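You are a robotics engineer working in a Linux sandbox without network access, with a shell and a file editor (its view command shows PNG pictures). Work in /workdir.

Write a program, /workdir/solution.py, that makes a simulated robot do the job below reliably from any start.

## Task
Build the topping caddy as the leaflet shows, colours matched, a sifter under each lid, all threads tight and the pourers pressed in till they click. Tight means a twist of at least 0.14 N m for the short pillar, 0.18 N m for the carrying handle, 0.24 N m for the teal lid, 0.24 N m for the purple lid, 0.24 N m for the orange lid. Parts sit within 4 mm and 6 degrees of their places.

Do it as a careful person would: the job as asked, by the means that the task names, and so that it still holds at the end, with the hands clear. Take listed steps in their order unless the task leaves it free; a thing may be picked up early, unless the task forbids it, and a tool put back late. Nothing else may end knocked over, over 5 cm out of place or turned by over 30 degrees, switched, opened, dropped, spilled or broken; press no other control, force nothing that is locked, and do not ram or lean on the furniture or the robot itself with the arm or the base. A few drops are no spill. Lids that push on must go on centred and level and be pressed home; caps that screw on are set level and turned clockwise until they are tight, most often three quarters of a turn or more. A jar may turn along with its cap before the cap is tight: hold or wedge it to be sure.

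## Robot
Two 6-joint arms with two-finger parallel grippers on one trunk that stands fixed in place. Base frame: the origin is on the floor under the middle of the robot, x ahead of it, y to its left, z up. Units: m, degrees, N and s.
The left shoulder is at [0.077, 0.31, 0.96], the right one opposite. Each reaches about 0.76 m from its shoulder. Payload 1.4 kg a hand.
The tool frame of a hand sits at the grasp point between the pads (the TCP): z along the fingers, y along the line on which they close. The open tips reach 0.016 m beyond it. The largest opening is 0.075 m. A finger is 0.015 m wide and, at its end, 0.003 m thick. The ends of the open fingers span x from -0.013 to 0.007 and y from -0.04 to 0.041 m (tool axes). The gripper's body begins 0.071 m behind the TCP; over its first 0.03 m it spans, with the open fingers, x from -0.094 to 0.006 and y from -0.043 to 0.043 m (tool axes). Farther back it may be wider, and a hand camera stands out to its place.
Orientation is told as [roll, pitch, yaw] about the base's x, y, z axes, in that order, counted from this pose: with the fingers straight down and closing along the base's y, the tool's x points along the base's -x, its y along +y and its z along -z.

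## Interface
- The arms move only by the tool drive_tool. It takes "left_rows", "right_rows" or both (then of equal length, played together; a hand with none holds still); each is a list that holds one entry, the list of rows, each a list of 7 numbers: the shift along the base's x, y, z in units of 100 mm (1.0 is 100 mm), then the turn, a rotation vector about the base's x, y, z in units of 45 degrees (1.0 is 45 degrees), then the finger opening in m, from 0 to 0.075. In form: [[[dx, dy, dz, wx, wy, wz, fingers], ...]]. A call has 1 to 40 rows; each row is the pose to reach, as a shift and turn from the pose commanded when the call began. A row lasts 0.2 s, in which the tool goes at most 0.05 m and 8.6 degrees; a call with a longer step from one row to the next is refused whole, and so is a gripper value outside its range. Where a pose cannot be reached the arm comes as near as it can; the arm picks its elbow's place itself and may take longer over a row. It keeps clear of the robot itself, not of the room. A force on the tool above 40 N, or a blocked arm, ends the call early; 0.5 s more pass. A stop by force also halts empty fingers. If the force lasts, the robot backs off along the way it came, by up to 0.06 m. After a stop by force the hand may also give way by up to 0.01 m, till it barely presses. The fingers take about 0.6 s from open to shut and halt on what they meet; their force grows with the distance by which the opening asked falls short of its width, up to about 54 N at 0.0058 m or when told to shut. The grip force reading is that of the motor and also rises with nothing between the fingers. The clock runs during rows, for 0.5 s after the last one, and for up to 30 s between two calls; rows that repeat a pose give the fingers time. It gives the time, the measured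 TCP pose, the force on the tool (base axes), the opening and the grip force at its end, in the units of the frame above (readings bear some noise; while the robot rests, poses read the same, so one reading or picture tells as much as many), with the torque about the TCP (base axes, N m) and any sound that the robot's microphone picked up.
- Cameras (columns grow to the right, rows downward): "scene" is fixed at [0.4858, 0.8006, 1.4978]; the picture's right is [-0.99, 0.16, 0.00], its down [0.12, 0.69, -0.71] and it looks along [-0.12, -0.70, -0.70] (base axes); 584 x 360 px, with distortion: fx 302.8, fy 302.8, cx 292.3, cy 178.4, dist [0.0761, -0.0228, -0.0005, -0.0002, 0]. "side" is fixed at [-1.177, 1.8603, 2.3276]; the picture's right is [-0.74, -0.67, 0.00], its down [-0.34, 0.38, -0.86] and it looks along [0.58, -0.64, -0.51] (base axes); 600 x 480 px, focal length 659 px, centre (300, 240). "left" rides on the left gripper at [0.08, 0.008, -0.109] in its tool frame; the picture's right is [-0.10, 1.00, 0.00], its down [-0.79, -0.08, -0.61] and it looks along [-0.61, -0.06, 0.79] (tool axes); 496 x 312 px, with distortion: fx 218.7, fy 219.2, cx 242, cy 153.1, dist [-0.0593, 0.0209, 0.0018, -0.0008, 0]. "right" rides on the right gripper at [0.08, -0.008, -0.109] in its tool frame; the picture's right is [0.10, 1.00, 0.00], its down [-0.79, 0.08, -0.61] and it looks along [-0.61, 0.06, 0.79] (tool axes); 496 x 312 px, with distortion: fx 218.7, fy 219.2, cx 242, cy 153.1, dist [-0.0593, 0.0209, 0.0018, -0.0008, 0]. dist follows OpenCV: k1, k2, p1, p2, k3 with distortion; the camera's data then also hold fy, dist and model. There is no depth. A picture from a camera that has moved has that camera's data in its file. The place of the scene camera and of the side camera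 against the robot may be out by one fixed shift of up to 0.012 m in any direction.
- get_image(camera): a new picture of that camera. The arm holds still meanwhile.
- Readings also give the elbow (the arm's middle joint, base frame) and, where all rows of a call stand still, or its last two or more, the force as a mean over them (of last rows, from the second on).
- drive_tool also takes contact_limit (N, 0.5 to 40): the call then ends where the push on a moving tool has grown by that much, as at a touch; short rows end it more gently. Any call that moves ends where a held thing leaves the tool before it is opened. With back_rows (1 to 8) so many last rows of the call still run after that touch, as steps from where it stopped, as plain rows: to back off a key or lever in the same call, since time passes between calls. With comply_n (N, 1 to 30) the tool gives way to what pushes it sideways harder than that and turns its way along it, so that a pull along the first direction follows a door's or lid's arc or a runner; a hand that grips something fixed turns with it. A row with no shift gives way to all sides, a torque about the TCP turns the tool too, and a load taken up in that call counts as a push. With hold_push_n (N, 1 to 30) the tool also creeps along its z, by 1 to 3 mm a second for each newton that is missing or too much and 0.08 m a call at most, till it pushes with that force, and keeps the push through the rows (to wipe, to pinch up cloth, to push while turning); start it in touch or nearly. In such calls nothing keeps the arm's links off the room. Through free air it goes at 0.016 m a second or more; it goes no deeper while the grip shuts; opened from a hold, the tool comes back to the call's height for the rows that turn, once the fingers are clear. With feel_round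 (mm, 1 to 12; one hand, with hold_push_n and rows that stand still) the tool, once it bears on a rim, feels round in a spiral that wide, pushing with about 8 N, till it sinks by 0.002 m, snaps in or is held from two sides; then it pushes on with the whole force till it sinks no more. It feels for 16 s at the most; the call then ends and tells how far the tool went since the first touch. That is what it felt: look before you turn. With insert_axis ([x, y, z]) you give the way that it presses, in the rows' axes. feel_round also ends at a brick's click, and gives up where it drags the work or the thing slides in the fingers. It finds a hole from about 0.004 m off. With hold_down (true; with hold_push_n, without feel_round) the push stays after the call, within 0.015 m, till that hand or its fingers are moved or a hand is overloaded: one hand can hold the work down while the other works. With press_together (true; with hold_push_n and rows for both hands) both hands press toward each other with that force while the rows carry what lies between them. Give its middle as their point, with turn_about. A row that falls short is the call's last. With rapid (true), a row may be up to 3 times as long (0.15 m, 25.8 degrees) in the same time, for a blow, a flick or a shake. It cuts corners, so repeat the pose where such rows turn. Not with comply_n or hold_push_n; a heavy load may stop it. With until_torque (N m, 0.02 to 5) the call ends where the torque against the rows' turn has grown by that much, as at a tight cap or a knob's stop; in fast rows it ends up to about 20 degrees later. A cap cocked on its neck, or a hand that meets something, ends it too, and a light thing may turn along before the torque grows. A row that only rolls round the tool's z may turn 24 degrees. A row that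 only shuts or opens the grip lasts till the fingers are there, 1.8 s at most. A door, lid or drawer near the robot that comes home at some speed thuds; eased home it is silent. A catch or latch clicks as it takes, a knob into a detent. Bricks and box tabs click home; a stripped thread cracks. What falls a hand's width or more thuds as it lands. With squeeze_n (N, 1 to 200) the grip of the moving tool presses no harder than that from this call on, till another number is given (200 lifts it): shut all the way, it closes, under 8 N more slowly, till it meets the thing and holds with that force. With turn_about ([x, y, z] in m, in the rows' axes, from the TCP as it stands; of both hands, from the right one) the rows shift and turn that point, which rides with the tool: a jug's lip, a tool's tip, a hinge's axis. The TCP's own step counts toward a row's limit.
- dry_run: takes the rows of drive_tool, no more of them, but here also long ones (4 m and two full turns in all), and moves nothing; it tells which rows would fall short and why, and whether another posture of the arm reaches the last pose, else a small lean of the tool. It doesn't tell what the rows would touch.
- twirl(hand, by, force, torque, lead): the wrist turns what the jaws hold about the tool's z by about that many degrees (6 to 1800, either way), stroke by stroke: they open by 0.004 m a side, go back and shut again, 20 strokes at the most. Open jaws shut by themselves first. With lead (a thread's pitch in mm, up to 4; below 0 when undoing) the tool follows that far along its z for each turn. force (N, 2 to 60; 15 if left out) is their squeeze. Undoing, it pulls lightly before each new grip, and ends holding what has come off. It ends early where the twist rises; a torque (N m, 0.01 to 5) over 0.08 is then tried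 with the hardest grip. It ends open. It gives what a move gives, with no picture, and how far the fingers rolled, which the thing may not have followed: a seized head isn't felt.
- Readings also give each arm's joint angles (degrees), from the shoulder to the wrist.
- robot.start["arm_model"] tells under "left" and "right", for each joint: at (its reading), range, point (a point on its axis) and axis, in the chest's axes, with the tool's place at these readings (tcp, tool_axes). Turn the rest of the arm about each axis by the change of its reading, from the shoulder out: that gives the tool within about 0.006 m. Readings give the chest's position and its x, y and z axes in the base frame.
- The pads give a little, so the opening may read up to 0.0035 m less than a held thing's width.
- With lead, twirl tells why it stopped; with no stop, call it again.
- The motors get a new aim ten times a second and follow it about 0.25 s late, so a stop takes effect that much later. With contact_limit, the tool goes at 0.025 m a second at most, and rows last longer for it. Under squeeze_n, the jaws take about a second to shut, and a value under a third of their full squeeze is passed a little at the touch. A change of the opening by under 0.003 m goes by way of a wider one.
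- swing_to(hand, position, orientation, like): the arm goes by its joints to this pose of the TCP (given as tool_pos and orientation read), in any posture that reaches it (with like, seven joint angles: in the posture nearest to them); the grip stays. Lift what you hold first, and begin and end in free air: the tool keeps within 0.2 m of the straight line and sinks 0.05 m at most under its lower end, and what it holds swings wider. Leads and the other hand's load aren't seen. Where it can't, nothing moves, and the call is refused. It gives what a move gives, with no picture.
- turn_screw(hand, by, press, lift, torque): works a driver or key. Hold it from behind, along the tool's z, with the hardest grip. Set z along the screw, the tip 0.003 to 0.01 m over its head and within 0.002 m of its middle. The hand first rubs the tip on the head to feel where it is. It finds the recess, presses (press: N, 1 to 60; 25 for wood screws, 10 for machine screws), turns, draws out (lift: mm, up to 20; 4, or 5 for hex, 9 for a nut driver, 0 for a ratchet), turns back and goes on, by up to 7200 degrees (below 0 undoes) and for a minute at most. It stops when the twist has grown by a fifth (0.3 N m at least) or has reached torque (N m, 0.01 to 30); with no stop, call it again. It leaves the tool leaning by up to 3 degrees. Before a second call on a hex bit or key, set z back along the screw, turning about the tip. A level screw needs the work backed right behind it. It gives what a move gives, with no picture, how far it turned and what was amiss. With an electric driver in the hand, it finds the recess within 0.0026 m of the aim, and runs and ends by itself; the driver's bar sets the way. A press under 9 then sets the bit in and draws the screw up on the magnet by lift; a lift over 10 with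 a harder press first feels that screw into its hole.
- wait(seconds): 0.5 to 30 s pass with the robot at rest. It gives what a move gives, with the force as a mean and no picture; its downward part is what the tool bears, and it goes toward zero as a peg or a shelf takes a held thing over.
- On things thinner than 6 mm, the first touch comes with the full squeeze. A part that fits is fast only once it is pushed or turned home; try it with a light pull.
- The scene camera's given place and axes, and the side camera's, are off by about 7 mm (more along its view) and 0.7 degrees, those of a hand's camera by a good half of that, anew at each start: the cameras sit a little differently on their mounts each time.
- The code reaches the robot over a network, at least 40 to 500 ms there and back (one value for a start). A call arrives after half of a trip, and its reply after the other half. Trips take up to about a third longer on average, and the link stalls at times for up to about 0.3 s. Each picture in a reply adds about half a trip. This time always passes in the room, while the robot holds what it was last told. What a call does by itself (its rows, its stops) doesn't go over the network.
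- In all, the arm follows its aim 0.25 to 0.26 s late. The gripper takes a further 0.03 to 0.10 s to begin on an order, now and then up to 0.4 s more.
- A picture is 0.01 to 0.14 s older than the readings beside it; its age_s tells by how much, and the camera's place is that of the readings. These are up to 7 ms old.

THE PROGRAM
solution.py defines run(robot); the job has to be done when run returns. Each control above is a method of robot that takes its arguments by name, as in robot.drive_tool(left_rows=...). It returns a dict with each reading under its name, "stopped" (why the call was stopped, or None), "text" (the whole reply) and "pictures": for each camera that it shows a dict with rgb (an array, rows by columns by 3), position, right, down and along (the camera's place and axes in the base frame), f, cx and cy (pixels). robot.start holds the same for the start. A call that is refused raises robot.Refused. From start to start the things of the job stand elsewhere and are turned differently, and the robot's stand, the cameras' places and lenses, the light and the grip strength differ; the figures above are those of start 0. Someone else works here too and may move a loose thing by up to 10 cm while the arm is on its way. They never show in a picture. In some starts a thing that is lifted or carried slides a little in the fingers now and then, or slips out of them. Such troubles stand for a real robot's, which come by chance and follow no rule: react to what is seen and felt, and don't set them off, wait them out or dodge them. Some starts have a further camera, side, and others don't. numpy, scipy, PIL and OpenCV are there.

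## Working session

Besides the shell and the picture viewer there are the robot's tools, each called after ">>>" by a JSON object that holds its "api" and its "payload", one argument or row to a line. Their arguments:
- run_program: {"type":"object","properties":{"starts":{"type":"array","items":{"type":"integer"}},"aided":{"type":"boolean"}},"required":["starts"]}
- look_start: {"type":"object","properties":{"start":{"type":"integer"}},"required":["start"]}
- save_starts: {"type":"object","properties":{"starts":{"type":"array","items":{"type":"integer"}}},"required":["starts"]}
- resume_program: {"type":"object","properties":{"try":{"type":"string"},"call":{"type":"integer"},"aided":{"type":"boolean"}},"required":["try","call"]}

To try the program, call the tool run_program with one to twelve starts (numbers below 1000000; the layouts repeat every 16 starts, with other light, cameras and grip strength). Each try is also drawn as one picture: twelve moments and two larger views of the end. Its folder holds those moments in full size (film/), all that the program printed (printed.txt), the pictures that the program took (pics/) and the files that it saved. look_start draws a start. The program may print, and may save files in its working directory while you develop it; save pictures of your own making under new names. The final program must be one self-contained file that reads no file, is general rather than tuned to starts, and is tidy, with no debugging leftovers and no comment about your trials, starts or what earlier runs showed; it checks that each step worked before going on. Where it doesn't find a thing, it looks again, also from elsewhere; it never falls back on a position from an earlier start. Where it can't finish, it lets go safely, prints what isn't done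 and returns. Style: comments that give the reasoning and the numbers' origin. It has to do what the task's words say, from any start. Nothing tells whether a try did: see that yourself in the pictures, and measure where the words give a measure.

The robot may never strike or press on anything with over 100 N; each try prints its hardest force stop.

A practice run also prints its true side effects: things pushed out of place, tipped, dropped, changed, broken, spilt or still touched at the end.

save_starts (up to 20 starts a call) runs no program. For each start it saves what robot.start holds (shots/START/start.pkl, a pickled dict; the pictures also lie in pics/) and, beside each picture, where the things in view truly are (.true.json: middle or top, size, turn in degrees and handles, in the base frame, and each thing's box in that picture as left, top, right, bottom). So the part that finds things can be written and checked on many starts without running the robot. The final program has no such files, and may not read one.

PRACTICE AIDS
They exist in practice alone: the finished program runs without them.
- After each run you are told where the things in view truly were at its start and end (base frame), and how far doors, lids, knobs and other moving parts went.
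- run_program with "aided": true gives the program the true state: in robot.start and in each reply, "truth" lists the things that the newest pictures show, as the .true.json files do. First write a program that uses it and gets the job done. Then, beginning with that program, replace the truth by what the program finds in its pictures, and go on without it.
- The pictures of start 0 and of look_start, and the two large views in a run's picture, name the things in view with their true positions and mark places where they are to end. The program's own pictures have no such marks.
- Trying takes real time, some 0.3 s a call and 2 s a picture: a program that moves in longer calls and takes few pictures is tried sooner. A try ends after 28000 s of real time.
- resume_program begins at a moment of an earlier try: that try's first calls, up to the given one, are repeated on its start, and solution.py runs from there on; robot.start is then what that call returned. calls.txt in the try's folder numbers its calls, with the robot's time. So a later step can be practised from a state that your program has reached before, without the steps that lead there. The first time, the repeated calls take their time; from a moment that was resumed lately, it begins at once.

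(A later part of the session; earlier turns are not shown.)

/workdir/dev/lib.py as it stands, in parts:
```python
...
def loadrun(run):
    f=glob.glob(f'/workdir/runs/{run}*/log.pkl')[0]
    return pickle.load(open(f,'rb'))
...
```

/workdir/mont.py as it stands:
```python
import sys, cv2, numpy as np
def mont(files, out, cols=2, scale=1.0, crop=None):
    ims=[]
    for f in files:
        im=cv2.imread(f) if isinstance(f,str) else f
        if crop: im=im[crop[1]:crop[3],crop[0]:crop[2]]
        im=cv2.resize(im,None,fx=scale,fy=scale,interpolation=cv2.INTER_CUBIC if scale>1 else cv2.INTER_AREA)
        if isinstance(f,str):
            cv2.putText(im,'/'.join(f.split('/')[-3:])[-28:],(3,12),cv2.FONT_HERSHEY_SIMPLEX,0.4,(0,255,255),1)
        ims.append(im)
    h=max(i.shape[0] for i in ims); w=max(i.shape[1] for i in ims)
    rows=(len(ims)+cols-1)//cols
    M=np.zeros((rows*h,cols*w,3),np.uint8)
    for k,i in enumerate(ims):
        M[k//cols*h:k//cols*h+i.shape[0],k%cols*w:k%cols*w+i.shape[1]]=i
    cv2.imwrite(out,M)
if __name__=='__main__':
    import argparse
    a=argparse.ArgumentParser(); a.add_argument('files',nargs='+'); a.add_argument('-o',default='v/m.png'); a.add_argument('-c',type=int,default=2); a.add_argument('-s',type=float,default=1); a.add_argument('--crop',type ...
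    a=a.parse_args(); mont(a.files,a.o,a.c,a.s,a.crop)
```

```bash
cd /workdir; cp -r src src_v5; python3 - <<'EOF'
import re,glob
n=0
for f in sorted(glob.glob('/workdir/runs/036*/log.txt')):
    cur=None; fits=[]
    for l in open(f):
        m=re.match(r'\[(\d+)\] plan (.*?) [\d.]+ (left|right) (h.*)',l)
        if m: cur=m.group(2); fits=[]; first=True
        m=re.match(r'\[(\d+)\]    see (.) (.*?) (\d+)/(\d+) s ([\d.]+) \[(.*)\]',l)
        if m and m.group(3)==cur: fits.append((int(m.group(1)),m.group(2),int(m.group(4)),int(m.group(5)),float(m.group(6))))
        m=re.match(r'\[(\d+)\]    lowered',l)
        if m and first:
            first=False; n+=1; c=int(m.group(1)); F=[x for x in fits[1:] if x[0]>c-14 and x[0]>fits[0][0]]
            if not any(x[2]>.66*x[3] and x[3]>=15 and x[4]<5 for x in F): print(f.split('/')[3][-2:],cur,c,F)
print(n)
EOF
cd dev; cat > sl4.py <<'EOF'
from lib import *
for run in sys.argv[1:]:
    st,log=loadrun(run); ep={}; out=[]
    for i,(n,k,r) in enumerate(log):
        if n!='drive_tool': continue
        s='left' if 'left_rows' in k else 'right'; R=np.array(k[s+'_rows'][0])
        if R[-1,6]==0: ep.setdefault(s,[i+1,[]])[1].append(r[s+'_grip_width']*1e3)
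        elif s in ep:
            i0,w=ep.pop(s)
            if w[0]-min(w)>.45 and not 21<w[0]<25.05: out.append((i0,round(w[0],1),round(min(w)-w[0],1),len(w),int(np.argmin(w))))
    print(run,out)
EOF
python3 sl4.py 036_start4{1,2,3,4,5,6,7,8,9} 036_start5{0,1,2}
```

```text
50 purple shaker 413 [(408, 'l', 62, 109, 1.6)]
226
036_start41 [(567, 45.7, -0.7, 2, 1)]
036_start42 [(143, 26.1, -0.9, 12, 7), (740, 46.1, -1.0, 2, 1)]
036_start43 [(275, 46.0, -0.6, 23, 20)]
036_start44 [(158, 26.9, -1.3, 7, 2), (654, 46.4, -1.6, 2, 1), (859, 45.6, -0.6, 2, 1)]
036_start45 [(644, 45.2, -0.5, 2, 1), (778, 53.0, -0.5, 3, 2), (783, 51.6, -0.5, 3, 1), (798, 51.7, -0.6, 3, 1), (803, 51.9, -0.9, 3, 1), (808, 52.2, -1.4, 3, 1), (833, 52.5, -0.7, 3, 1), (843, 47.5, -1.9, 3, 2), (853, 51.8, -0.5, 3, 1), (858, 51.7, -1.1, 3, 1), (863, 51.8, -1.0, 3, 1), (888, 45.6, -0.6, 2, 1)]
036_start46 [(271, 46.4, -6.2, 8, 6)]
036_start47 [(106, 25.1, -3.0, 10, 7), (381, 45.6, -0.5, 9, 7), (600, 45.4, -0.7, 2, 1)]
036_start48 [(385, 45.4, -0.7, 17, 9), (546, 46.0, -1.4, 2, 1), (632, 45.8, -0.7, 2, 1), (708, 45.8, -0.8, 2, 1)]
036_start49 []
036_start50 [(102, 25.1, -3.1, 12, 9)]
036_start51 [(101, 25.3, -3.4, 11, 9), (775, 45.5, -0.7, 2, 1)]
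036_start52 [(69, 25.2, -0.5, 3, 2)]
```

```bash
cd /workdir/src; wc -l *.py; cat a_math.py b_shapes.py
```

```text
   124 a_math.py
   311 b_shapes.py
   108 c_belief.py
   200 d_arm.py
   280 e_view.py
   196 f_bench.py
   255 g_motion.py
   449 h_skills.py
   326 i_job.py
  2249 total
"""Builds the topping caddy with two soft arms and their hand cameras."""
from collections import Counter, namedtuple
from contextlib import suppress
from itertools import product

import cv2
import numpy as np
from scipy.sparse.csgraph import dijkstra
from scipy.spatial import ConvexHull

MM = 0.001
DEG = np.pi / 180
TABLE = 0.74                                # height of the bench top
X, Y, Z = np.eye(3)
FINGERS_DOWN = np.diag([-1.0, 1.0, -1.0])   # tool axes at orientation [0, 0, 0]


# ------------------------------------------------------------------ geometry

def length(v):
    return float(np.linalg.norm(v))


def unit(v):
    return v / (np.linalg.norm(v, axis=-1, keepdims=True) + 1e-12)


def skew(v):
    return np.array([[0, -v[2], v[1]], [v[2], 0, -v[0]], [-v[1], v[0], 0]])


def rot(v):
    """Rotation matrix of a rotation vector."""
    return cv2.Rodrigues(np.array(v, float))[0]


def rotvec(R):
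    v = np.array([R[2, 1] - R[1, 2], R[0, 2] - R[2, 0], R[1, 0] - R[0, 1]]) / 2
    sine, cosine = length(v), (np.trace(R) - 1) / 2
    if sine < 1e-6:
        return v if cosine > 0 else cv2.Rodrigues(np.array(R))[0].ravel()
    return v * np.arctan2(sine, cosine) / sine


def squared_up(axes):
    """The rotation matrix nearest to three rounded axes."""
    u, _, vt = np.linalg.svd(np.array(axes, float).T)
    return u @ vt


def pose(p=(0, 0, 0), R=np.eye(3)):
    T = np.eye(4)
    T[:3, :3], T[:3, 3] = R, p
    return T


def inverse(T):
    return pose(-T[:3, :3].T @ T[:3, 3], T[:3, :3].T)


def apply(T, points):
    return points @ T[:3, :3].T + T[:3, 3]


def nudged(T, d):
    """T shifted by d[:3] and turned about its own origin by d[3:], in its parent's axes."""
    return pose(T[:3, 3] + d[:3], rot(d[3:6]) @ T[:3, :3])


def shifted(T, v):
    return pose(T[:3, 3] + v, T[:3, :3])


def turned(T, point, w):
    """T turned by the rotation vector w about a point."""
    R = rot(w)
    return pose(point + R @ (T[:3, 3] - point), R @ T[:3, :3])


def difference(A, B):
    """The nudge that takes B to A."""
    return np.concatenate([A[:3, 3] - B[:3, 3], rotvec(A[:3, :3] @ B[:3, :3].T)])


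def lever(arm):
    """Carries a nudge over to a point that lies `arm` away on the same body."""
    M = np.eye(6)
    M[:3, 3:] = -skew(arm)
    return M


def both(R):
    return np.kron(np.eye(2), R)


def yaw_of(T):
    return np.arctan2(T[1, 0], T[0, 0])


def tilt_of(T):
    return np.arccos(np.clip(T[2, 2], -1, 1))


def wrap(angle, period=2 * np.pi):
    return (angle + period / 2) % period - period / 2


def upright(p, yaw=0.0):
    return pose(p, rot(Z * yaw))


def hand_pose(p, heading, lean):
    """Tool pose with a level closing line, the fingers leaning from straight down toward `heading`."""
    return pose(p, rot(Z * heading) @ rot(-Y * lean) @ FINGERS_DOWN)


def heading_of(T):
    return np.arctan2(-T[0, 1], T[1, 1])


def spread(across, along, tilt, spin):
    """Standard deviations of a pose, from mm and degrees, with z as its axis."""
    return np.array([across * MM, across * MM, along * MM, tilt * DEG, tilt * DEG, spin * DEG])


# -------------------------------------------------------------------- shapes
# A solid answers two questions in its own frame: how far points are from it, and whether it
# lies between an eye and those points. It also lists the edges that an eye sees of it, each
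# as (points, tangents, outward directions, material on the inner side).

EDGE_STEP = 2.0 * MM    # about 3 pixels at grasping distance, so that samples are independent


def circle(centre, radius):
    a = np.linspace(0, 2 * np.pi, max(8, int(2 * np.pi * radius / EDGE_STEP)), endpoint=False)
    out = np.stack([np.cos(a), np.sin(a), 0 * a], 1)
    return centre + radius * out, np.stack([-out[:, 1], out[:, 0], 0 * a], 1), out


def line(a, b, outward, step=EDGE_STEP):
    n = max(1, round(length(b - a) / step))
    t = (np.arange(n)[:, None] + 0.5) / n
    return a + t * (b - a), np.tile(unit(b - a), (n, 1)), np.tile(outward, (n, 1))


class Lathe:
    """A solid of revolution: (radius, height, material up to the next point) in mm, bottom to top."""

    def __init__(self, *profile):
        self.rz = np.array([p[:2] for p in profile], float) * MM
        self.material = [p[2] if len(p) > 2 else None for p in profile]
        step = unit(np.diff(self.rz, axis=0))
        self.normal = np.stack([step[:, 1], -step[:, 0]], 1)
        rising = step[:, 1] > 0.01
        self.r0, self.z0 = self.rz[:-1][rising].T
        self.r1, self.z1 = self.rz[1:][rising].T

    def distance(self, P):
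        r, z = np.hypot(P[:, :1], P[:, 1:2]), P[:, 2:]
        slope = (self.r1 - self.r0) / (self.z1 - self.z0)
        side = (r - self.r0 - slope * (np.clip(z, self.z0, self.z1) - self.z0)) / np.hypot(1, slope)
        end = np.maximum(self.z0 - z, z - self.z1)
        return np.where((side > 0) & (end > 0), np.hypot(side, end), np.maximum(side, end)).min(1)

    def hides(self, eye, P, grow):
        d = P - eye
        dz = np.where(np.abs(d[:, 2:]) < 1e-6, 1e-6, d[:, 2:])
        ta, tb = (self.z0 - grow - eye[2]) / dz, (self.z1 + grow - eye[2]) / dz
        lo, hi = np.maximum(np.minimum(ta, tb), 0), np.minimum(np.maximum(ta, tb), 1)
        slope = (self.r1 - self.r0) / (self.z1 - self.z0)
        r, dr = self.r0 + grow + slope * (eye[2] - self.z0), slope * dz
        # Along a ray, (distance from the axis)^2 - (the cone's radius)^2 is a parabola.
        a = (d[:, :2] ** 2).sum(1, keepdims=True) - dr ** 2
        b = d[:, :2] @ eye[:2, None] - r * dr
        c = eye[:2] @ eye[:2] - r ** 2
        least = np.min([a * t * t + 2 * b * t + c for t in (lo, hi, np.clip(-b / (a + 1e-12), lo, hi))], 0)
        return ((lo < hi) & (least < 0) & (self.z1 - self.z0 > -2 * grow)).any(1)

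    def edges(self, eye):
        far, bearing = np.hypot(eye[0], eye[1]), np.arctan2(eye[1], eye[0])
        for i, (nr, nz) in enumerate(self.normal):
            (r, z), (r1, z1), material = self.rz[i], self.rz[i + 1], self.material[i]
            grazing = (nr * r - nz * (eye[2] - z)) / (nr * far + 1e-12)
            if material and nr > 0 and abs(grazing) < 1:
                for a in bearing + np.arccos(grazing) * np.array([-1, 1]):
                    out = np.array([np.cos(a), np.sin(a), 0])
                    yield *line(r * out + z * Z, r1 * out + z1 * Z, nr * out + nz * Z), material
            mr, mz = self.normal[i - 1]
            if i and material and self.material[i - 1] and mr * nz - mz * nr > 0:
                P, T, out = circle(z * Z, r)
                below, above = mr * out + mz * Z, nr * out + nz * Z
                keep = (((eye - P) * below).sum(1) > 0) != (((eye - P) * above).sum(1) > 0)
                yield P[keep], T[keep], (below + above)[keep], material


class Prism:
    """An upright convex prism (corners counter-clockwise, mm), perhaps with round holes."""

    def __init__(self, corners, z0, z1, material, holes=(), bore=0.0, floor=None):
        self.corners = np.c_[np.array(corners) * MM, np.zeros(len(corners))]
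        self.next = np.roll(self.corners, -1, 0)
        self.normal = np.cross(unit(self.next - self.corners), Z)
        self.offset = (self.normal * self.corners).sum(1)
        self.z0, self.z1, self.material = z0 * MM, z1 * MM, material
        self.holes, self.bore = np.array(holes).reshape(-1, 2), bore * MM
        self.floor = -1.0 if floor is None else floor * MM

    def outside(self, P):
        """Distance from the prism's outline, seen from above."""
        d = (P @ self.normal.T - self.offset).max(1)
        if self.bore:
            inside = self.bore - np.linalg.norm(P[:, None, :2] - self.holes, axis=2).min(1)
            d = np.maximum(d, np.minimum(inside, P[:, 2] - self.floor))
        return d

    def distance(self, P):
        return np.maximum(self.outside(P), np.maximum(self.z0 - P[:, 2], P[:, 2] - self.z1))

    def hides(self, eye, P, grow):
        hidden = np.zeros(len(P), bool)
        for z in np.linspace(self.z0 - grow, self.z1 + grow, 4):
            t = (z - eye[2]) / (P[:, 2] - eye[2] + 1e-9)
            hidden |= (t > 0) & (t < 1) & (self.outside(eye + t[:, None] * (P - eye)) < grow)
        return hidden

    def edges(self, eye):
        front = self.normal @ eye > self.offset
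        step = EDGE_STEP * (2 if self.bore else 1)
        for i, (a, b, n) in enumerate(zip(self.corners, self.next, self.normal)):
            if front[i] != front[i - 1]:
                yield *line(a + self.z0 * Z, a + self.z1 * Z, n + self.normal[i - 1]), self.material
            for z, up in ((self.z0, -1), (self.z1, 1)):
                # A block with blind pockets stands on the bench; shadow blurs its lower edges.
                if front[i] != (up * (eye[2] - z) > 0) and (up > 0 or self.floor < 0):
                    yield *line(a + z * Z, b + z * Z, n + up * Z, step), self.material
        for hole in self.holes:
            for z, up in ((self.z0, -1), (self.z1, 1)):
                P, T, out = circle(np.r_[hole, z], self.bore)
                if self.floor < 0:
                    keep = (((P - eye) * out).sum(1) > 0) != (up * (eye[2] - z) > 0)
                    yield P[keep], T[keep], (up * Z - out)[keep], self.material
                elif up > 0:        # a pocket's wall is darker than the top, so the whole rim shows
                    yield P, T, -out, 'rim'


class Mark:
    """A flat round patch of colour (mm) that faces up."""

    def __init__(self, centre, radius, material):
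        self.ring, self.material = circle(np.array(centre) * MM, radius * MM), material

    def distance(self, P):
        return np.ones(len(P))

    def hides(self, eye, P, grow):
        return np.zeros(len(P), bool)

    def edges(self, eye):
        up = eye - self.ring[0][0]
        if up[2] > 0.25 * length(up):       # at a flatter angle it melts into its surroundings
            yield *self.ring, self.material


class Dots(Mark):
    """Small dark holes in a flat top (mm). Each is sampled at its middle, across four directions."""

    def __init__(self, centres):
        a = np.tile(np.arange(4) * 45 * DEG, len(centres))[:, None]
        # The long tangents keep these samples from being thinned out.
        self.ring = np.repeat(centres, 4, 0) * MM, 20 * (np.cos(a) * Y - np.sin(a) * X), np.cos(a) * X + np.sin(a) * Y + 9 * Z
        self.material = 'hole'


def skin(solid, low, high, step, seeds=np.zeros((0, 3))):
    """Points on a solid's surface, about `step` apart, for collision checks."""
    fine = step / 4
    grid = np.stack(np.meshgrid(*[np.linspace(a, b, int((b - a) / fine) + 2) for a, b in zip(low, high)]), -1).reshape(-1, 3)
    depth = solid.distance(grid)
    on = (depth < 1e-4) & (depth > -fine)
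    # Of the points in each cell, the one farthest from the middle is kept: it marks an edge if there is one.
    points = grid[on][np.argsort(-np.linalg.norm((grid[on] - (low + high) / 2) / (high - low), axis=1))]
    return np.vstack([seeds, points[np.unique(np.round(points / step), axis=0, return_index=True)[1]]])


class Hull:
    """The convex hull of some points (mm)."""

    def __init__(self, corners, step=12):
        self.corners = np.array(corners, float) * MM
        hull = ConvexHull(self.corners)
        planes = np.unique(hull.equations.round(7), axis=0)
        self.normal, self.offset = planes[:, :3], -planes[:, 3]
        self.centre = self.corners.mean(0)
        self.size = np.linalg.norm(self.corners - self.centre, axis=1).max()
        self.skin = skin(self, self.corners.min(0), self.corners.max(0), step * MM, self.corners)

    def distance(self, P):
        return (P @ self.normal.T - self.offset).max(1)

    def hides(self, eye, P, grow):
        room, rate = self.offset + grow - self.normal @ eye, (P - eye) @ self.normal.T
        t = room / np.where(np.abs(rate) < 1e-9, 1e-9, rate)
        return np.where(rate < 0, t, 0).max(1).clip(0) < np.where(rate >= 0, t, 1).min(1).clip(None, 1)


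def box(xs, ys, zs, step=14):
    return Hull([(x, y, z) for x in xs for y in ys for z in zs], step)


# The share of an outline that has to agree for a part to count as found. Plain outlines agree more easily.
SURE = {'lid': 0.85, 'sifter': 0.88, 'pillar': 0.72}


class Shape:
    """A part's solids. Its main material shows at the height `anchor`. One that is not round may have probes:
    (point, material, whether that material shows there)."""

    def __init__(self, kind, radius, height, material, anchor, solids, symmetry=None, probes=()):
        self.kind, self.material, self.solids, self.probes = kind, material, solids, probes
        self.radius, self.height, self.anchor = radius * MM, height * MM, anchor * MM
        self.sure = SURE.get(kind, 0.7)
        self.symmetry = symmetry and symmetry * DEG     # None: the same all round
        self.centre, self.size = Z * self.height / 2, np.hypot(self.radius, self.height / 2)
        reach = self.radius * (X + Y)
        self.skin = skin(self, -reach, reach + Z * self.height, np.clip(self.radius / 3, 6 * MM, 16 * MM))

    def distance(self, P):
        return np.min([s.distance(P) for s in self.solids], 0)

    def footprint(self, P):
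        """How far points are from the shape as seen from above, holes left out."""
        if self.symmetry and self.radius > 0.05:
            return np.linalg.norm(np.maximum(np.abs(P[:, :2]) - np.abs(self.skin[:, :2]).max(0), 0), axis=1)
        return np.hypot(P[:, 0], P[:, 1]) - self.radius

    def hides(self, eye, P, grow):
        return np.any([s.hides(eye, P, grow) for s in self.solids], 0)

    def edges(self, eye):
        P, T, out, material = join([e for s in self.solids for e in s.edges(eye)])
        keep = ~self.hides(eye, P + 0.5 * MM * unit(out), -0.3 * MM)
        return P[keep], T[keep], out[keep], material[keep]


def join(edges):
    return (*(np.vstack([e[i] for e in edges]) for i in range(3)),
            np.concatenate([np.full(len(e[0]), MATERIALS.index(e[3])) for e in edges]))


# Sizes in mm, measured by fitting these models to close-up pictures of the parts.
OILS, SPICES = ('yellow', 'red', 'green'), ('orange', 'purple', 'teal')
MATERIALS = (*OILS, *SPICES, 'wood', 'rim', 'black', 'steel', 'hole', 'dull')
# The base's x runs along the two rows and its y from the shakers' row to the cruets' row.
POCKETS = {'green': (-78, 52), 'red': (0, 52), 'yellow': (78, 52),
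           'teal': (-78, -52), 'purple': (0, -52), 'orange': (78, -52)}
BOARD = np.array([(116, 88), (-116, 88), (-116, -88), (116, -88)])
HOLES = np.array(list(POCKETS.values())) * MM
BASE_TOP, POCKET_FLOOR, STUD_TOP = 23, 11, 34

BASE = Shape('base', 146, STUD_TOP, 'wood', BASE_TOP, [
    Prism(BOARD * 0.998, 0, BASE_TOP, 'wood', HOLES, 24.9, POCKET_FLOOR),
    Lathe((3, BASE_TOP), (3, STUD_TOP)),
    *[Mark((*xy, 11.4), 17.9, colour) for colour, xy in POCKETS.items()]], 360,
    [(np.r_[xy, 11.4] * MM, colour, 1) for colour, xy in POCKETS.items()]
    + [(np.array([x, y, BASE_TOP]) * MM, 'wood', 1) for x in (-39, 39) for y in (-60, 60)])
PLATE = Shape('plate', 146, 22, 'black', 4, [
    Prism(BOARD, 0, 4, 'black', HOLES, 25.5),
    Lathe((15, 4), (15, 22))], 180,
    [(np.r_[hole, 0], 'black', 0) for hole in HOLES]
    + [(np.array([x, y, 4]) * MM, 'black', 1) for x, y in ((-39, 60), (39, 60), (-39, -60), (39, -60), (-100, 0), (100, 0))])
# A hand that heads along the pillar's x closes on it to 22 mm and holds it firmly; in between, to 25 mm.
PILLAR = Shape('pillar', 13, 57, 'steel', 18, [
    Prism([(12.8 * np.cos(a), 12.8 * np.sin(a)) for a in np.arange(30, 360, 60) * DEG], 0, 26, 'steel'),
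    Lathe((2.9, 26, 'steel'), (2.9, 56, 'steel'), (2, 57, 'steel'), (0, 57))], 60)
HANDLE = Shape('handle', 16, 134, 'wood', 118, [
    Lathe((0, 0, 'steel'), (12, 0, 'steel'), (12, 14), (10.3, 14, 'wood'), (8.7, 95, 'wood'), (15.7, 108.5, 'wood'), (15.7, 126, 'wood'),
          (7.6, 133.4, 'wood'), (0, 133.4))])
SIFTER_DOTS = np.array([(0, 0, 18)] + [(9.5 * np.cos(a * DEG), 9.5 * np.sin(a * DEG), 18) for a in (0, 60, 120, 180, 300)])
SIFTER = Shape('sifter', 21, 18, 'hole', 18, [
    Lathe((0, 0, 'dull'), (17.5, 0, 'dull'), (17.5, 8, 'steel'), (21, 8, 'steel'), (21, 16.7, 'steel'), (20, 18, 'steel'), (0, 18)),
    Dots(SIFTER_DOTS)], 360, [(dot * MM, 'hole', 1) for dot in SIFTER_DOTS])


def cruet_shape(c):     # the label, from 55 to 80 mm, has no contrast against the bench
    return Shape('cruet', 23.5, 135, c, 110, [
        Lathe((0, 0, c), (21.4, 0, c), (22.4, 1, c), (22.8, 55), (23, 80, c), (23, 93, c), (19.5, 102, c),
              (11.6, 114.5, c), (11.6, 133.5, c), (11, 134.3, c), (0, 134.3))])


def pourer_shape(c):
    return Shape('pourer', 13, 60, c, 17, [
        Lathe((0, 0, 'dull'), (8, 0, 'dull'), (8, 14, c), (12.6, 14, c), (12.6, 27, c), (7, 27), (4.5, 33, 'steel'), (2.7, 59),
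              (0, 59))])


def shaker_shape(c):
    return Shape('shaker', 23.5, 88, c, 84, [
        Lathe((0, 0, c), (21.6, 0, c), (22.6, 1, c), (22.8, 42), (23, 66, c), (23, 76, c), (21.7, 77.5, c),
              (21.6, 86.5, c), (21, 87.4, c), (0, 87.4))])


def closed_shaker_shape(c):
    return Shape('closed shaker', 26, 102, c, 92, [
        Lathe((0, 0, c), (21.6, 0, c), (22.6, 1, c), (22.8, 42), (23, 66, c), (23, 80, c), (25.7, 80, c), (25.9, 101, c),
              (25.4, 102, c), (0, 102))])


def lid_shape(c):
    return Shape('lid', 26, 22, c, 12, [Lathe((0, 0, c), (25.7, 0, c), (25.9, 21, c), (25.4, 22, c), (0, 22))])


# The gripper in its tool frame, measured in pictures taken by the other hand. A finger is told
# by its sections (z, x from, x to, y from, y to), with y counted outward from its pad.
FINGER = [(16, -6, 7, 0, 2.5), (-6, -24, 7.5, 0.5, 9), (-33, -46, 8, 2, 19), (-50, -93, 8, 3, 29), (-66, -93, 8, 3, 29)]
FINGER_HULLS = [Hull([(x, y, z) for z, x0, x1, y0, y1 in pair for x in (x0, x1) for y in (y0, y1)], step)
                for *pair, step in zip(FINGER, FINGER[1:], (6, 9, 12, 14))]
PALM_HULLS = [box((-94, 6), (-50, 50), (-86, -58)), box((-94, -14), (-30, 30), (-190, -86))]
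CAMERA_HULL = box((66, 104), (-22, 22), (-136, -98))
# A finger's outline as its own camera sees it: up the slanted edge, round the tip, down the back.
FINGER_OUTLINE = np.array([(-41.2, 1.7, -25.5), (-7.8, -0.3, 10.6), (2.85, -0.05, 15.75), (7.5, 1.85, 16.8),
                           (6.9, 7.6, -12.1), (7.2, 14.7, -29.8)]) * MM
FINGER_OUTWARD = np.array([(-1, -1, 0), (0, -1, 1), (1, 0, 1), (1, 1, 0), (1, 1, 0.0)])


def finger_edges(width):
    corners = FINGER_OUTLINE + Y * width / 2
    return join([(*line(a * mirror, b * mirror, out * mirror), 'black') for mirror in (1, X - Y + Z)
                 for a, b, out in zip(corners, corners[1:], FINGER_OUTWARD)])


def hand_solids(side, width):
    """The gripper as (solid, its pose in the tool frame)."""
    fingers = [pose(Y * s * width / 2, np.diag([1.0, s, 1])) for s in (1, -1)]
    return ([(hull, T) for T in fingers for hull in FINGER_HULLS] + [(hull, pose()) for hull in PALM_HULLS]
            + [(CAMERA_HULL, pose(Y * (0.008 if side == 'left' else -0.008)))])
```

```bash
cd /workdir/src; cat c_belief.py d_arm.py
```

```text
# -------------------------------------------------------------------- belief
# One Kalman filter holds the errors of both arms, of the cameras' mounts and of every part's
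# pose. A picture only tells where a part is relative to a camera; the filter shares that out.

class Belief:
    def __init__(self):
        self.cov = np.zeros((0, 0))
        self.owners = []

    def add(self, owner, sigma):
        n, m = len(self.cov), len(sigma)
        self.cov = np.pad(self.cov, (0, m))
        self.cov[n:, n:] = np.diag(np.square(sigma))
        self.owners.append(owner)
        return slice(n, n + m)

    def replace(self, slot, J, sigma):
        """The states in `slot` become J times the old state, plus fresh noise."""
        rows = J @ self.cov
        self.cov[slot, :], self.cov[:, slot] = rows, rows.T
        self.cov[slot, slot] = rows @ J.T + np.diag(np.square(sigma))

    def loosen(self, slot, sigma, axes=np.eye(3)):
        self.cov[slot, slot] += both(axes) @ np.diag(np.square(sigma)) @ both(axes).T

    def correct(self, J, before, found, after):
        """J times the state had covariance `before`; it was `found`, with covariance `after`."""
        gain = np.linalg.solve(before, J @ self.cov).T
        self.cov -= gain @ (before - after) @ gain.T
        self.cov = (self.cov + self.cov.T) / 2
        step = gain @ found
        for owner in self.owners:
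            owner.correct(step[owner.slot])

    def observe(self, J, found, sigma):
        """J times the state was measured as `found`, with independent errors `sigma`."""
        before = J @ self.cov @ J.T + 1e-14 * np.eye(len(J))
        gain = before @ np.linalg.inv(before + np.diag(np.square(sigma)))
        self.correct(J, before, gain @ found, before - gain @ before)


class Body:
    """Something with a pose in the room (`world`) that depends on the filter's state (`jacobian`)."""

    def relative_jacobian(self, other):
        if other is None:
            return self.jacobian()
        return self.jacobian() - lever(self.world()[:3, 3] - other.world()[:3, 3]) @ other.jacobian()


class Frame(Body):
    """An uncertain pose, relative to a parent frame or (parent None) to the room."""

    def __init__(self, belief, parent, local, sigma):
        self.belief, self.parent, self.local = belief, parent, local
        self.slot = belief.add(self, sigma)

    def correct(self, step):
        self.local = nudged(self.local, step)

    def world(self):
        return self.parent.world() @ self.local if self.parent else self.local

    def jacobian(self):
        """How the pose in the room is nudged by each of the filter's states."""
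        if self.parent:
            R = self.parent.world()[:3, :3]
            J = lever(R @ self.local[:3, 3]) @ self.parent.jacobian()
        else:
            R, J = np.eye(3), np.zeros((6, len(self.belief.cov)))
        J[:, self.slot] += both(R)
        return J

    def hand_over(self, parent, sigma):
        """From now on it rides with `parent`; the change may have disturbed it by `sigma`."""
        T = parent.world() if parent else np.eye(4)
        J = both(T[:3, :3].T) @ self.relative_jacobian(parent)
        self.parent, self.local = parent, inverse(T) @ self.world()
        self.belief.replace(self.slot, J, sigma)

    def put(self, parent, local, sigma):
        """Forgets what was known and takes it to be at `local`."""
        self.parent, self.local = parent, local
        self.belief.replace(self.slot, np.zeros((6, len(self.belief.cov))), sigma)


class Part(Frame):
    def __init__(self, belief, name, shape, foot=TABLE):
        super().__init__(belief, None, pose(), np.zeros(6))
        self.name, self.shape = name, shape
        self.foot = foot        # the height at which it is laid out
        self.seat = None        # once it is built in
        self.fast = False       # once it is screwed or pressed home
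        self.known = False
        self.sightings = self.misses = 0
        self.tried = []         # the holds that have been used on it in this step

    def middle(self):
        return apply(self.world(), Z * self.shape.height / 2)

    def bottom(self):
        """The lowest of the parts that this one is built on, or itself."""
        return self.parent.bottom() if isinstance(self.parent, Part) else self

    def carrier(self):
        return self.bottom().parent



# ----------------------------------------------------------------------- arm

# Link sizes from robot.start['arm_model'].
SHOULDER, SHOULDER_OFFSET, UPPER_ARM, FOREARM, WRIST = np.array([0.06, 0.3, 0]), 0.02, 0.264, (0.245, 0.060), 0.074
WRIST_IN_TOOL = np.array([-0.044, 0, -0.1663])
GEAR = np.array([80, 80, 80, 10, 10, 10.0])     # N m/rad, from the lag of each joint under load
STRAIGHT = 34 * DEG     # with the elbow straighter than this, the hand strays from its readings by up to 15 mm
OPEN = 0.075
# How the true arm differs from its readings, as (usual value, spread). Fitted to camera poses that
# were measured against the parts; this model leaves 0.4 mm and 0.06 degrees unexplained.
ZERO_ERRORS = np.zeros(6), np.array([1.2, 1, 1, 3, 2.5, 2.5]) * DEG
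BENDING = np.array([0, .05, .01, .3, .6, 0]) * DEG, np.array([0, .03, .03, .2, .4, 0]) * DEG   # per N m of weight
REST = np.zeros(6), np.array([.06, .06, .08, .1, .1, .1]) * DEG     # new with each REST_RANGE of motion
STAND = np.r_[0, 0, 0, 0, -0.75 * DEG, 0], np.r_[13 * MM, 4 * MM, 4 * MM, 0.3 * DEG, 0.45 * DEG, 0]
REST_RANGE = 15 * DEG
SLACK = np.array([.12, .02, 0, .02, .05, .04]) * DEG    # a joint trails its motor by this much
FRICTION = np.array([.11, .25, .15, .12, .13, .15]) * DEG   # and the motor trails its command by this much
TURNOVER = 0.08 * DEG       # a smaller step back is not worth reversing a joint for


class Arm(Body):
    """Kinematics of one arm, with what is learned about how its readings err."""

    def __init__(self, belief, side, start):
        self.belief, self.side, self.sign = belief, side, 1 if side == 'left' else -1
        model = start['arm_model'][side]
        self.limits = np.array([r for r, axis in zip(model['range'], model['axis']) if length(axis)]) * DEG
        self.shoulder = start['chest position'] + SHOULDER * [1, self.sign, 1]

        self.errors, sigma = np.hstack([ZERO_ERRORS, BENDING, REST, STAND])
        self.slot = belief.add(self, sigma)
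        self.joints, self.slack = np.zeros(6), np.zeros(6)
        self.read(start)
        self.command = self.reading         # the pose that rows are counted from
        self.sense = np.zeros(6)            # from -1 to 1, the way that each joint last moved
        self.sag = np.zeros(6)              # how far the joints hang off their command, friction and load aside
        self.load = 0.0                     # the weight (N) that the hand bears
        self.aim = min(self.width, OPEN)
        self.held, self.pinch = None, 0.0   # the part that it carries, and how wide the fingers stood on it
        self.origin = None                  # the hold in which it took that part up, and the part's pose then
        self.in_hand = None                 # the part's pose in the hand as it was taken
        self.whites = []

        # The camera's reported place is the tool reading plus the mount, plus a fixed shift.
        picture = start['pictures'][side]
        axes = squared_up([picture[k] for k in ('right', 'down', 'along')])
        self.mount = pose([0.080, 0.0078 * self.sign, -0.1094], self.reading[:3, :3].T @ axes)
        self.camera_shift = picture['position'] - (self.reading @ self.mount)[:3, 3]
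        self.camera = Frame(belief, self, self.mount, np.zeros(6))
        belief.loosen(self.camera.slot, spread(2.5, 5, 0.3, 0.3), self.mount[:3, :3])

    def stand(self):
        return nudged(pose(self.shoulder), self.errors[18:])

    def chain(self, q):
        """Where the tool and the joints truly are at true joint angles q (..., 6)."""
        T, points, _ = self.ideal_chain(q)
        S = self.stand() @ pose(-self.shoulder)
        return S @ T, apply(S, points)

    def solve(self, T):
        """The true joint angles for true tool poses T (..., 4, 4)."""
        return self.ideal_solve(pose(self.shoulder) @ inverse(self.stand()) @ np.asarray(T))

    def ideal_chain(self, q):
        """Tool poses at joint angles q as the robot reckons them, with each joint's point and axis."""
        q1, q2, q3, q4, q5, q6 = np.moveaxis(q[..., None], -2, 0)
        bearing, fore, pitch = -self.sign * q1, q2 + q3 - np.pi / 2, q2 + q3 + q4 - np.pi

        def turn(a, b, angle):
            return np.cos(angle) * a + np.sin(angle) * b, np.cos(angle) * b - np.sin(angle) * a

        out, side = turn(X, Y, bearing)
        (up3, out3), (up4, out4) = turn(Z, out, fore), turn(Z, out, pitch)
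        side5, up5 = turn(side, up4, self.sign * (q5 - np.pi / 2))
        out6, side6 = turn(out4, side5, self.sign * q6)
        p2 = self.shoulder + SHOULDER_OFFSET * out
        p3 = p2 + UPPER_ARM * turn(Z, out, q2)[0]
        p4 = p3 + FOREARM[0] * out3 + FOREARM[1] * up3
        p5 = p4 - WRIST * up4
        T = np.zeros(q.shape[:-1] + (4, 4))
        T[..., :3, :3] = np.stack([-out6, side6, -up5], -1)
        T[..., :3, 3], T[..., 3, 3] = p5 - T[..., :3, :3] @ WRIST_IN_TOOL, 1
        return (T, np.stack([self.shoulder + 0 * out, p2, p3, p4, p5, p5], -2),
                np.stack([-self.sign * Z + 0 * out, side, side, side, self.sign * out4, self.sign * up5], -2))

    def forward(self, q):
        T, points, axes = self.ideal_chain(q)
        return T, np.vstack([np.cross(axes, T[:3, 3] - points).T, axes.T])

    def ideal_solve(self, T):
        """The reverse of `ideal_chain`, elbow up. Out of reach, the elbow is straight."""
        wrist = T[..., :3, 3] + T[..., :3, :3] @ WRIST_IN_TOOL - self.shoulder
        bearing = np.arctan2(wrist[..., 1], wrist[..., 0])
        c, s, R = np.cos(bearing)[..., None], np.sin(bearing)[..., None], T[..., :3, :3] @ FINGERS_DOWN
        out, side = c * R[..., 0, :] + s * R[..., 1, :], c * R[..., 1, :] - s * R[..., 0, :]
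        pitch = np.arctan2(out[..., 2], R[..., 2, 2])
        r = np.hypot(wrist[..., 0], wrist[..., 1]) + WRIST * np.sin(pitch) - SHOULDER_OFFSET
        z = wrist[..., 2] + WRIST * np.cos(pitch)
        fore = np.hypot(*FOREARM)
        bend = np.arccos(np.clip((r * r + z * z - UPPER_ARM ** 2 - fore ** 2) / (2 * UPPER_ARM * fore), -1, 1))
        q2 = np.arctan2(r, z) - np.arctan2(fore * np.sin(bend), UPPER_ARM + fore * np.cos(bend))
        q3 = bend + np.arctan2(FOREARM[1], FOREARM[0])
        return np.stack([-self.sign * bearing, q2, q3, pitch + np.pi - q2 - q3,
                         np.pi / 2 - self.sign * np.arcsin(np.clip(side[..., 2], -1, 1)),
                         self.sign * np.arctan2(side[..., 0], side[..., 1])], -1)

    def room(self, q):
        """How far true joint angles q, and their readings, are from a limit or a straight elbow."""
        low = np.maximum(self.limits[:, 0], np.r_[-np.inf, -np.inf, STRAIGHT, -np.inf, 10 * DEG, -np.inf])
        pair = np.stack([q, self.as_read(q)])
        return np.minimum(pair - low, self.limits[:, 1] - pair).min((0, -1))

    def error_terms(self, q):
        """True minus read joint angles are this matrix times the joints' errors."""
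        T, points, axes = self.ideal_chain(q)
        # Rough masses (kg) at the elbow, the wrist and the palm; the filter learns the scale.
        palm = T[..., :3, 3] + T[..., :3, :3] @ [-0.044, 0, -0.12]
        weight = sum((np.cross(at[..., None, :] - points, -9.8 * kg * Z) * axes).sum(-1) * (np.arange(6) < carriers)
                     for kg, at, carriers in ((1.2, points[..., 2, :], 2), (1.0, points[..., 3, :], 3), (1.0, palm, 6)))
        one = np.ones_like(q)
        return np.concatenate([one, weight, one], -1)[..., None, :] * np.tile(np.eye(6), 3)

    def as_read(self, q):
        """What the joints read when they truly stand at q."""
        return q - self.error_terms(q - self.errors[:6]) @ self.errors[:18] - self.slack

    def springs(self, q):
        """How far the joints at postures q give way per unit of force and torque about the TCP."""
        T, points, axes = self.chain(q)[0], *self.ideal_chain(q)[1:]
        return np.concatenate([np.cross(axes, T[..., None, :3, 3] - points), axes], -1) / GEAR[:, None]

    def commands(self, postures, wrench):
        """The poses to command so that the arm passes these true postures while the tool exerts `wrench`."""
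        senses = []
        for step in np.diff(postures, axis=0, prepend=self.posture()[None]):
            self.sense = np.clip(self.sense + step / TURNOVER, -1, 1)
            senses.append(self.sense)
        lead = (self.springs(postures) @ (wrench + np.r_[Z * self.load, 0, 0, 0])[..., None])[..., 0]
        return self.ideal_chain(self.as_read(postures) + self.slack + self.sag + (FRICTION + SLACK) * senses + lead)[0]

    def strain(self):
        """How far the joints are held back from their command by something other than friction and load."""
        return (self.ideal_solve(self.command) - self.joints - self.sag - FRICTION * self.sense
                - self.springs(self.posture())[:, 2] * self.load)

    def correct(self, step):
        self.errors = self.errors + step
        self.state = None

    def now(self):
        if self.state is None:
            terms = self.error_terms(self.joints)
            q = self.joints + terms @ self.errors[:18] + self.slack
            T = self.chain(q)[0]
            self.state = T, np.hstack([self.forward(q)[1] @ terms, lever(T[:3, 3] - self.shoulder)]), q
        return self.state

    def world(self):
        return self.now()[0]

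    def posture(self):
        return self.now()[2]

    def jacobian(self):
        J = np.zeros((6, len(self.belief.cov)))
        J[:, self.slot] = self.now()[1]
        return J

    def bearing(self, point):
        return np.arctan2(point[1] - self.shoulder[1], point[0] - self.shoulder[0])

    def read(self, reply):
        roll, pitch, yaw = np.array(reply[self.side + '_orientation']) * DEG
        self.width = reply[self.side + '_grip_width']
        self.note(pose(reply[self.side + '_tool_pos'], rot(Z * yaw) @ rot(Y * pitch) @ rot(X * roll) @ FINGERS_DOWN))

    def note(self, reading):
        """Takes a new tool reading. It is finer than the joint readings, so the joints follow from it."""
        q = self.ideal_solve(reading)
        self.slack = np.clip(self.slack - (q - self.joints), -SLACK, SLACK)
        keep = np.exp(-np.abs(q - self.joints).max() / REST_RANGE)
        if keep < 0.995:
            rest = slice(self.slot.start + 12, self.slot.start + 18)
            self.errors[12:18] *= keep
            self.belief.replace(rest, keep * np.eye(len(self.belief.cov))[rest], np.sqrt(1 - keep ** 2) * REST[1])
        self.reading, self.joints, self.state = reading, q, None

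    def note_way(self, commands):
        """The side from which each joint came to its end decides where its slack lies."""
        way = self.ideal_solve(np.array(commands))
        for q in way - way[-1]:
            self.slack = np.where(np.abs(q) > 1 * DEG, np.sign(q) * SLACK, self.slack)
        self.state = None

    def note_picture(self, picture):
        axes = squared_up([picture[k] for k in ('right', 'down', 'along')])
        self.note(pose(picture['position'] - self.camera_shift, axes) @ inverse(self.mount))
```

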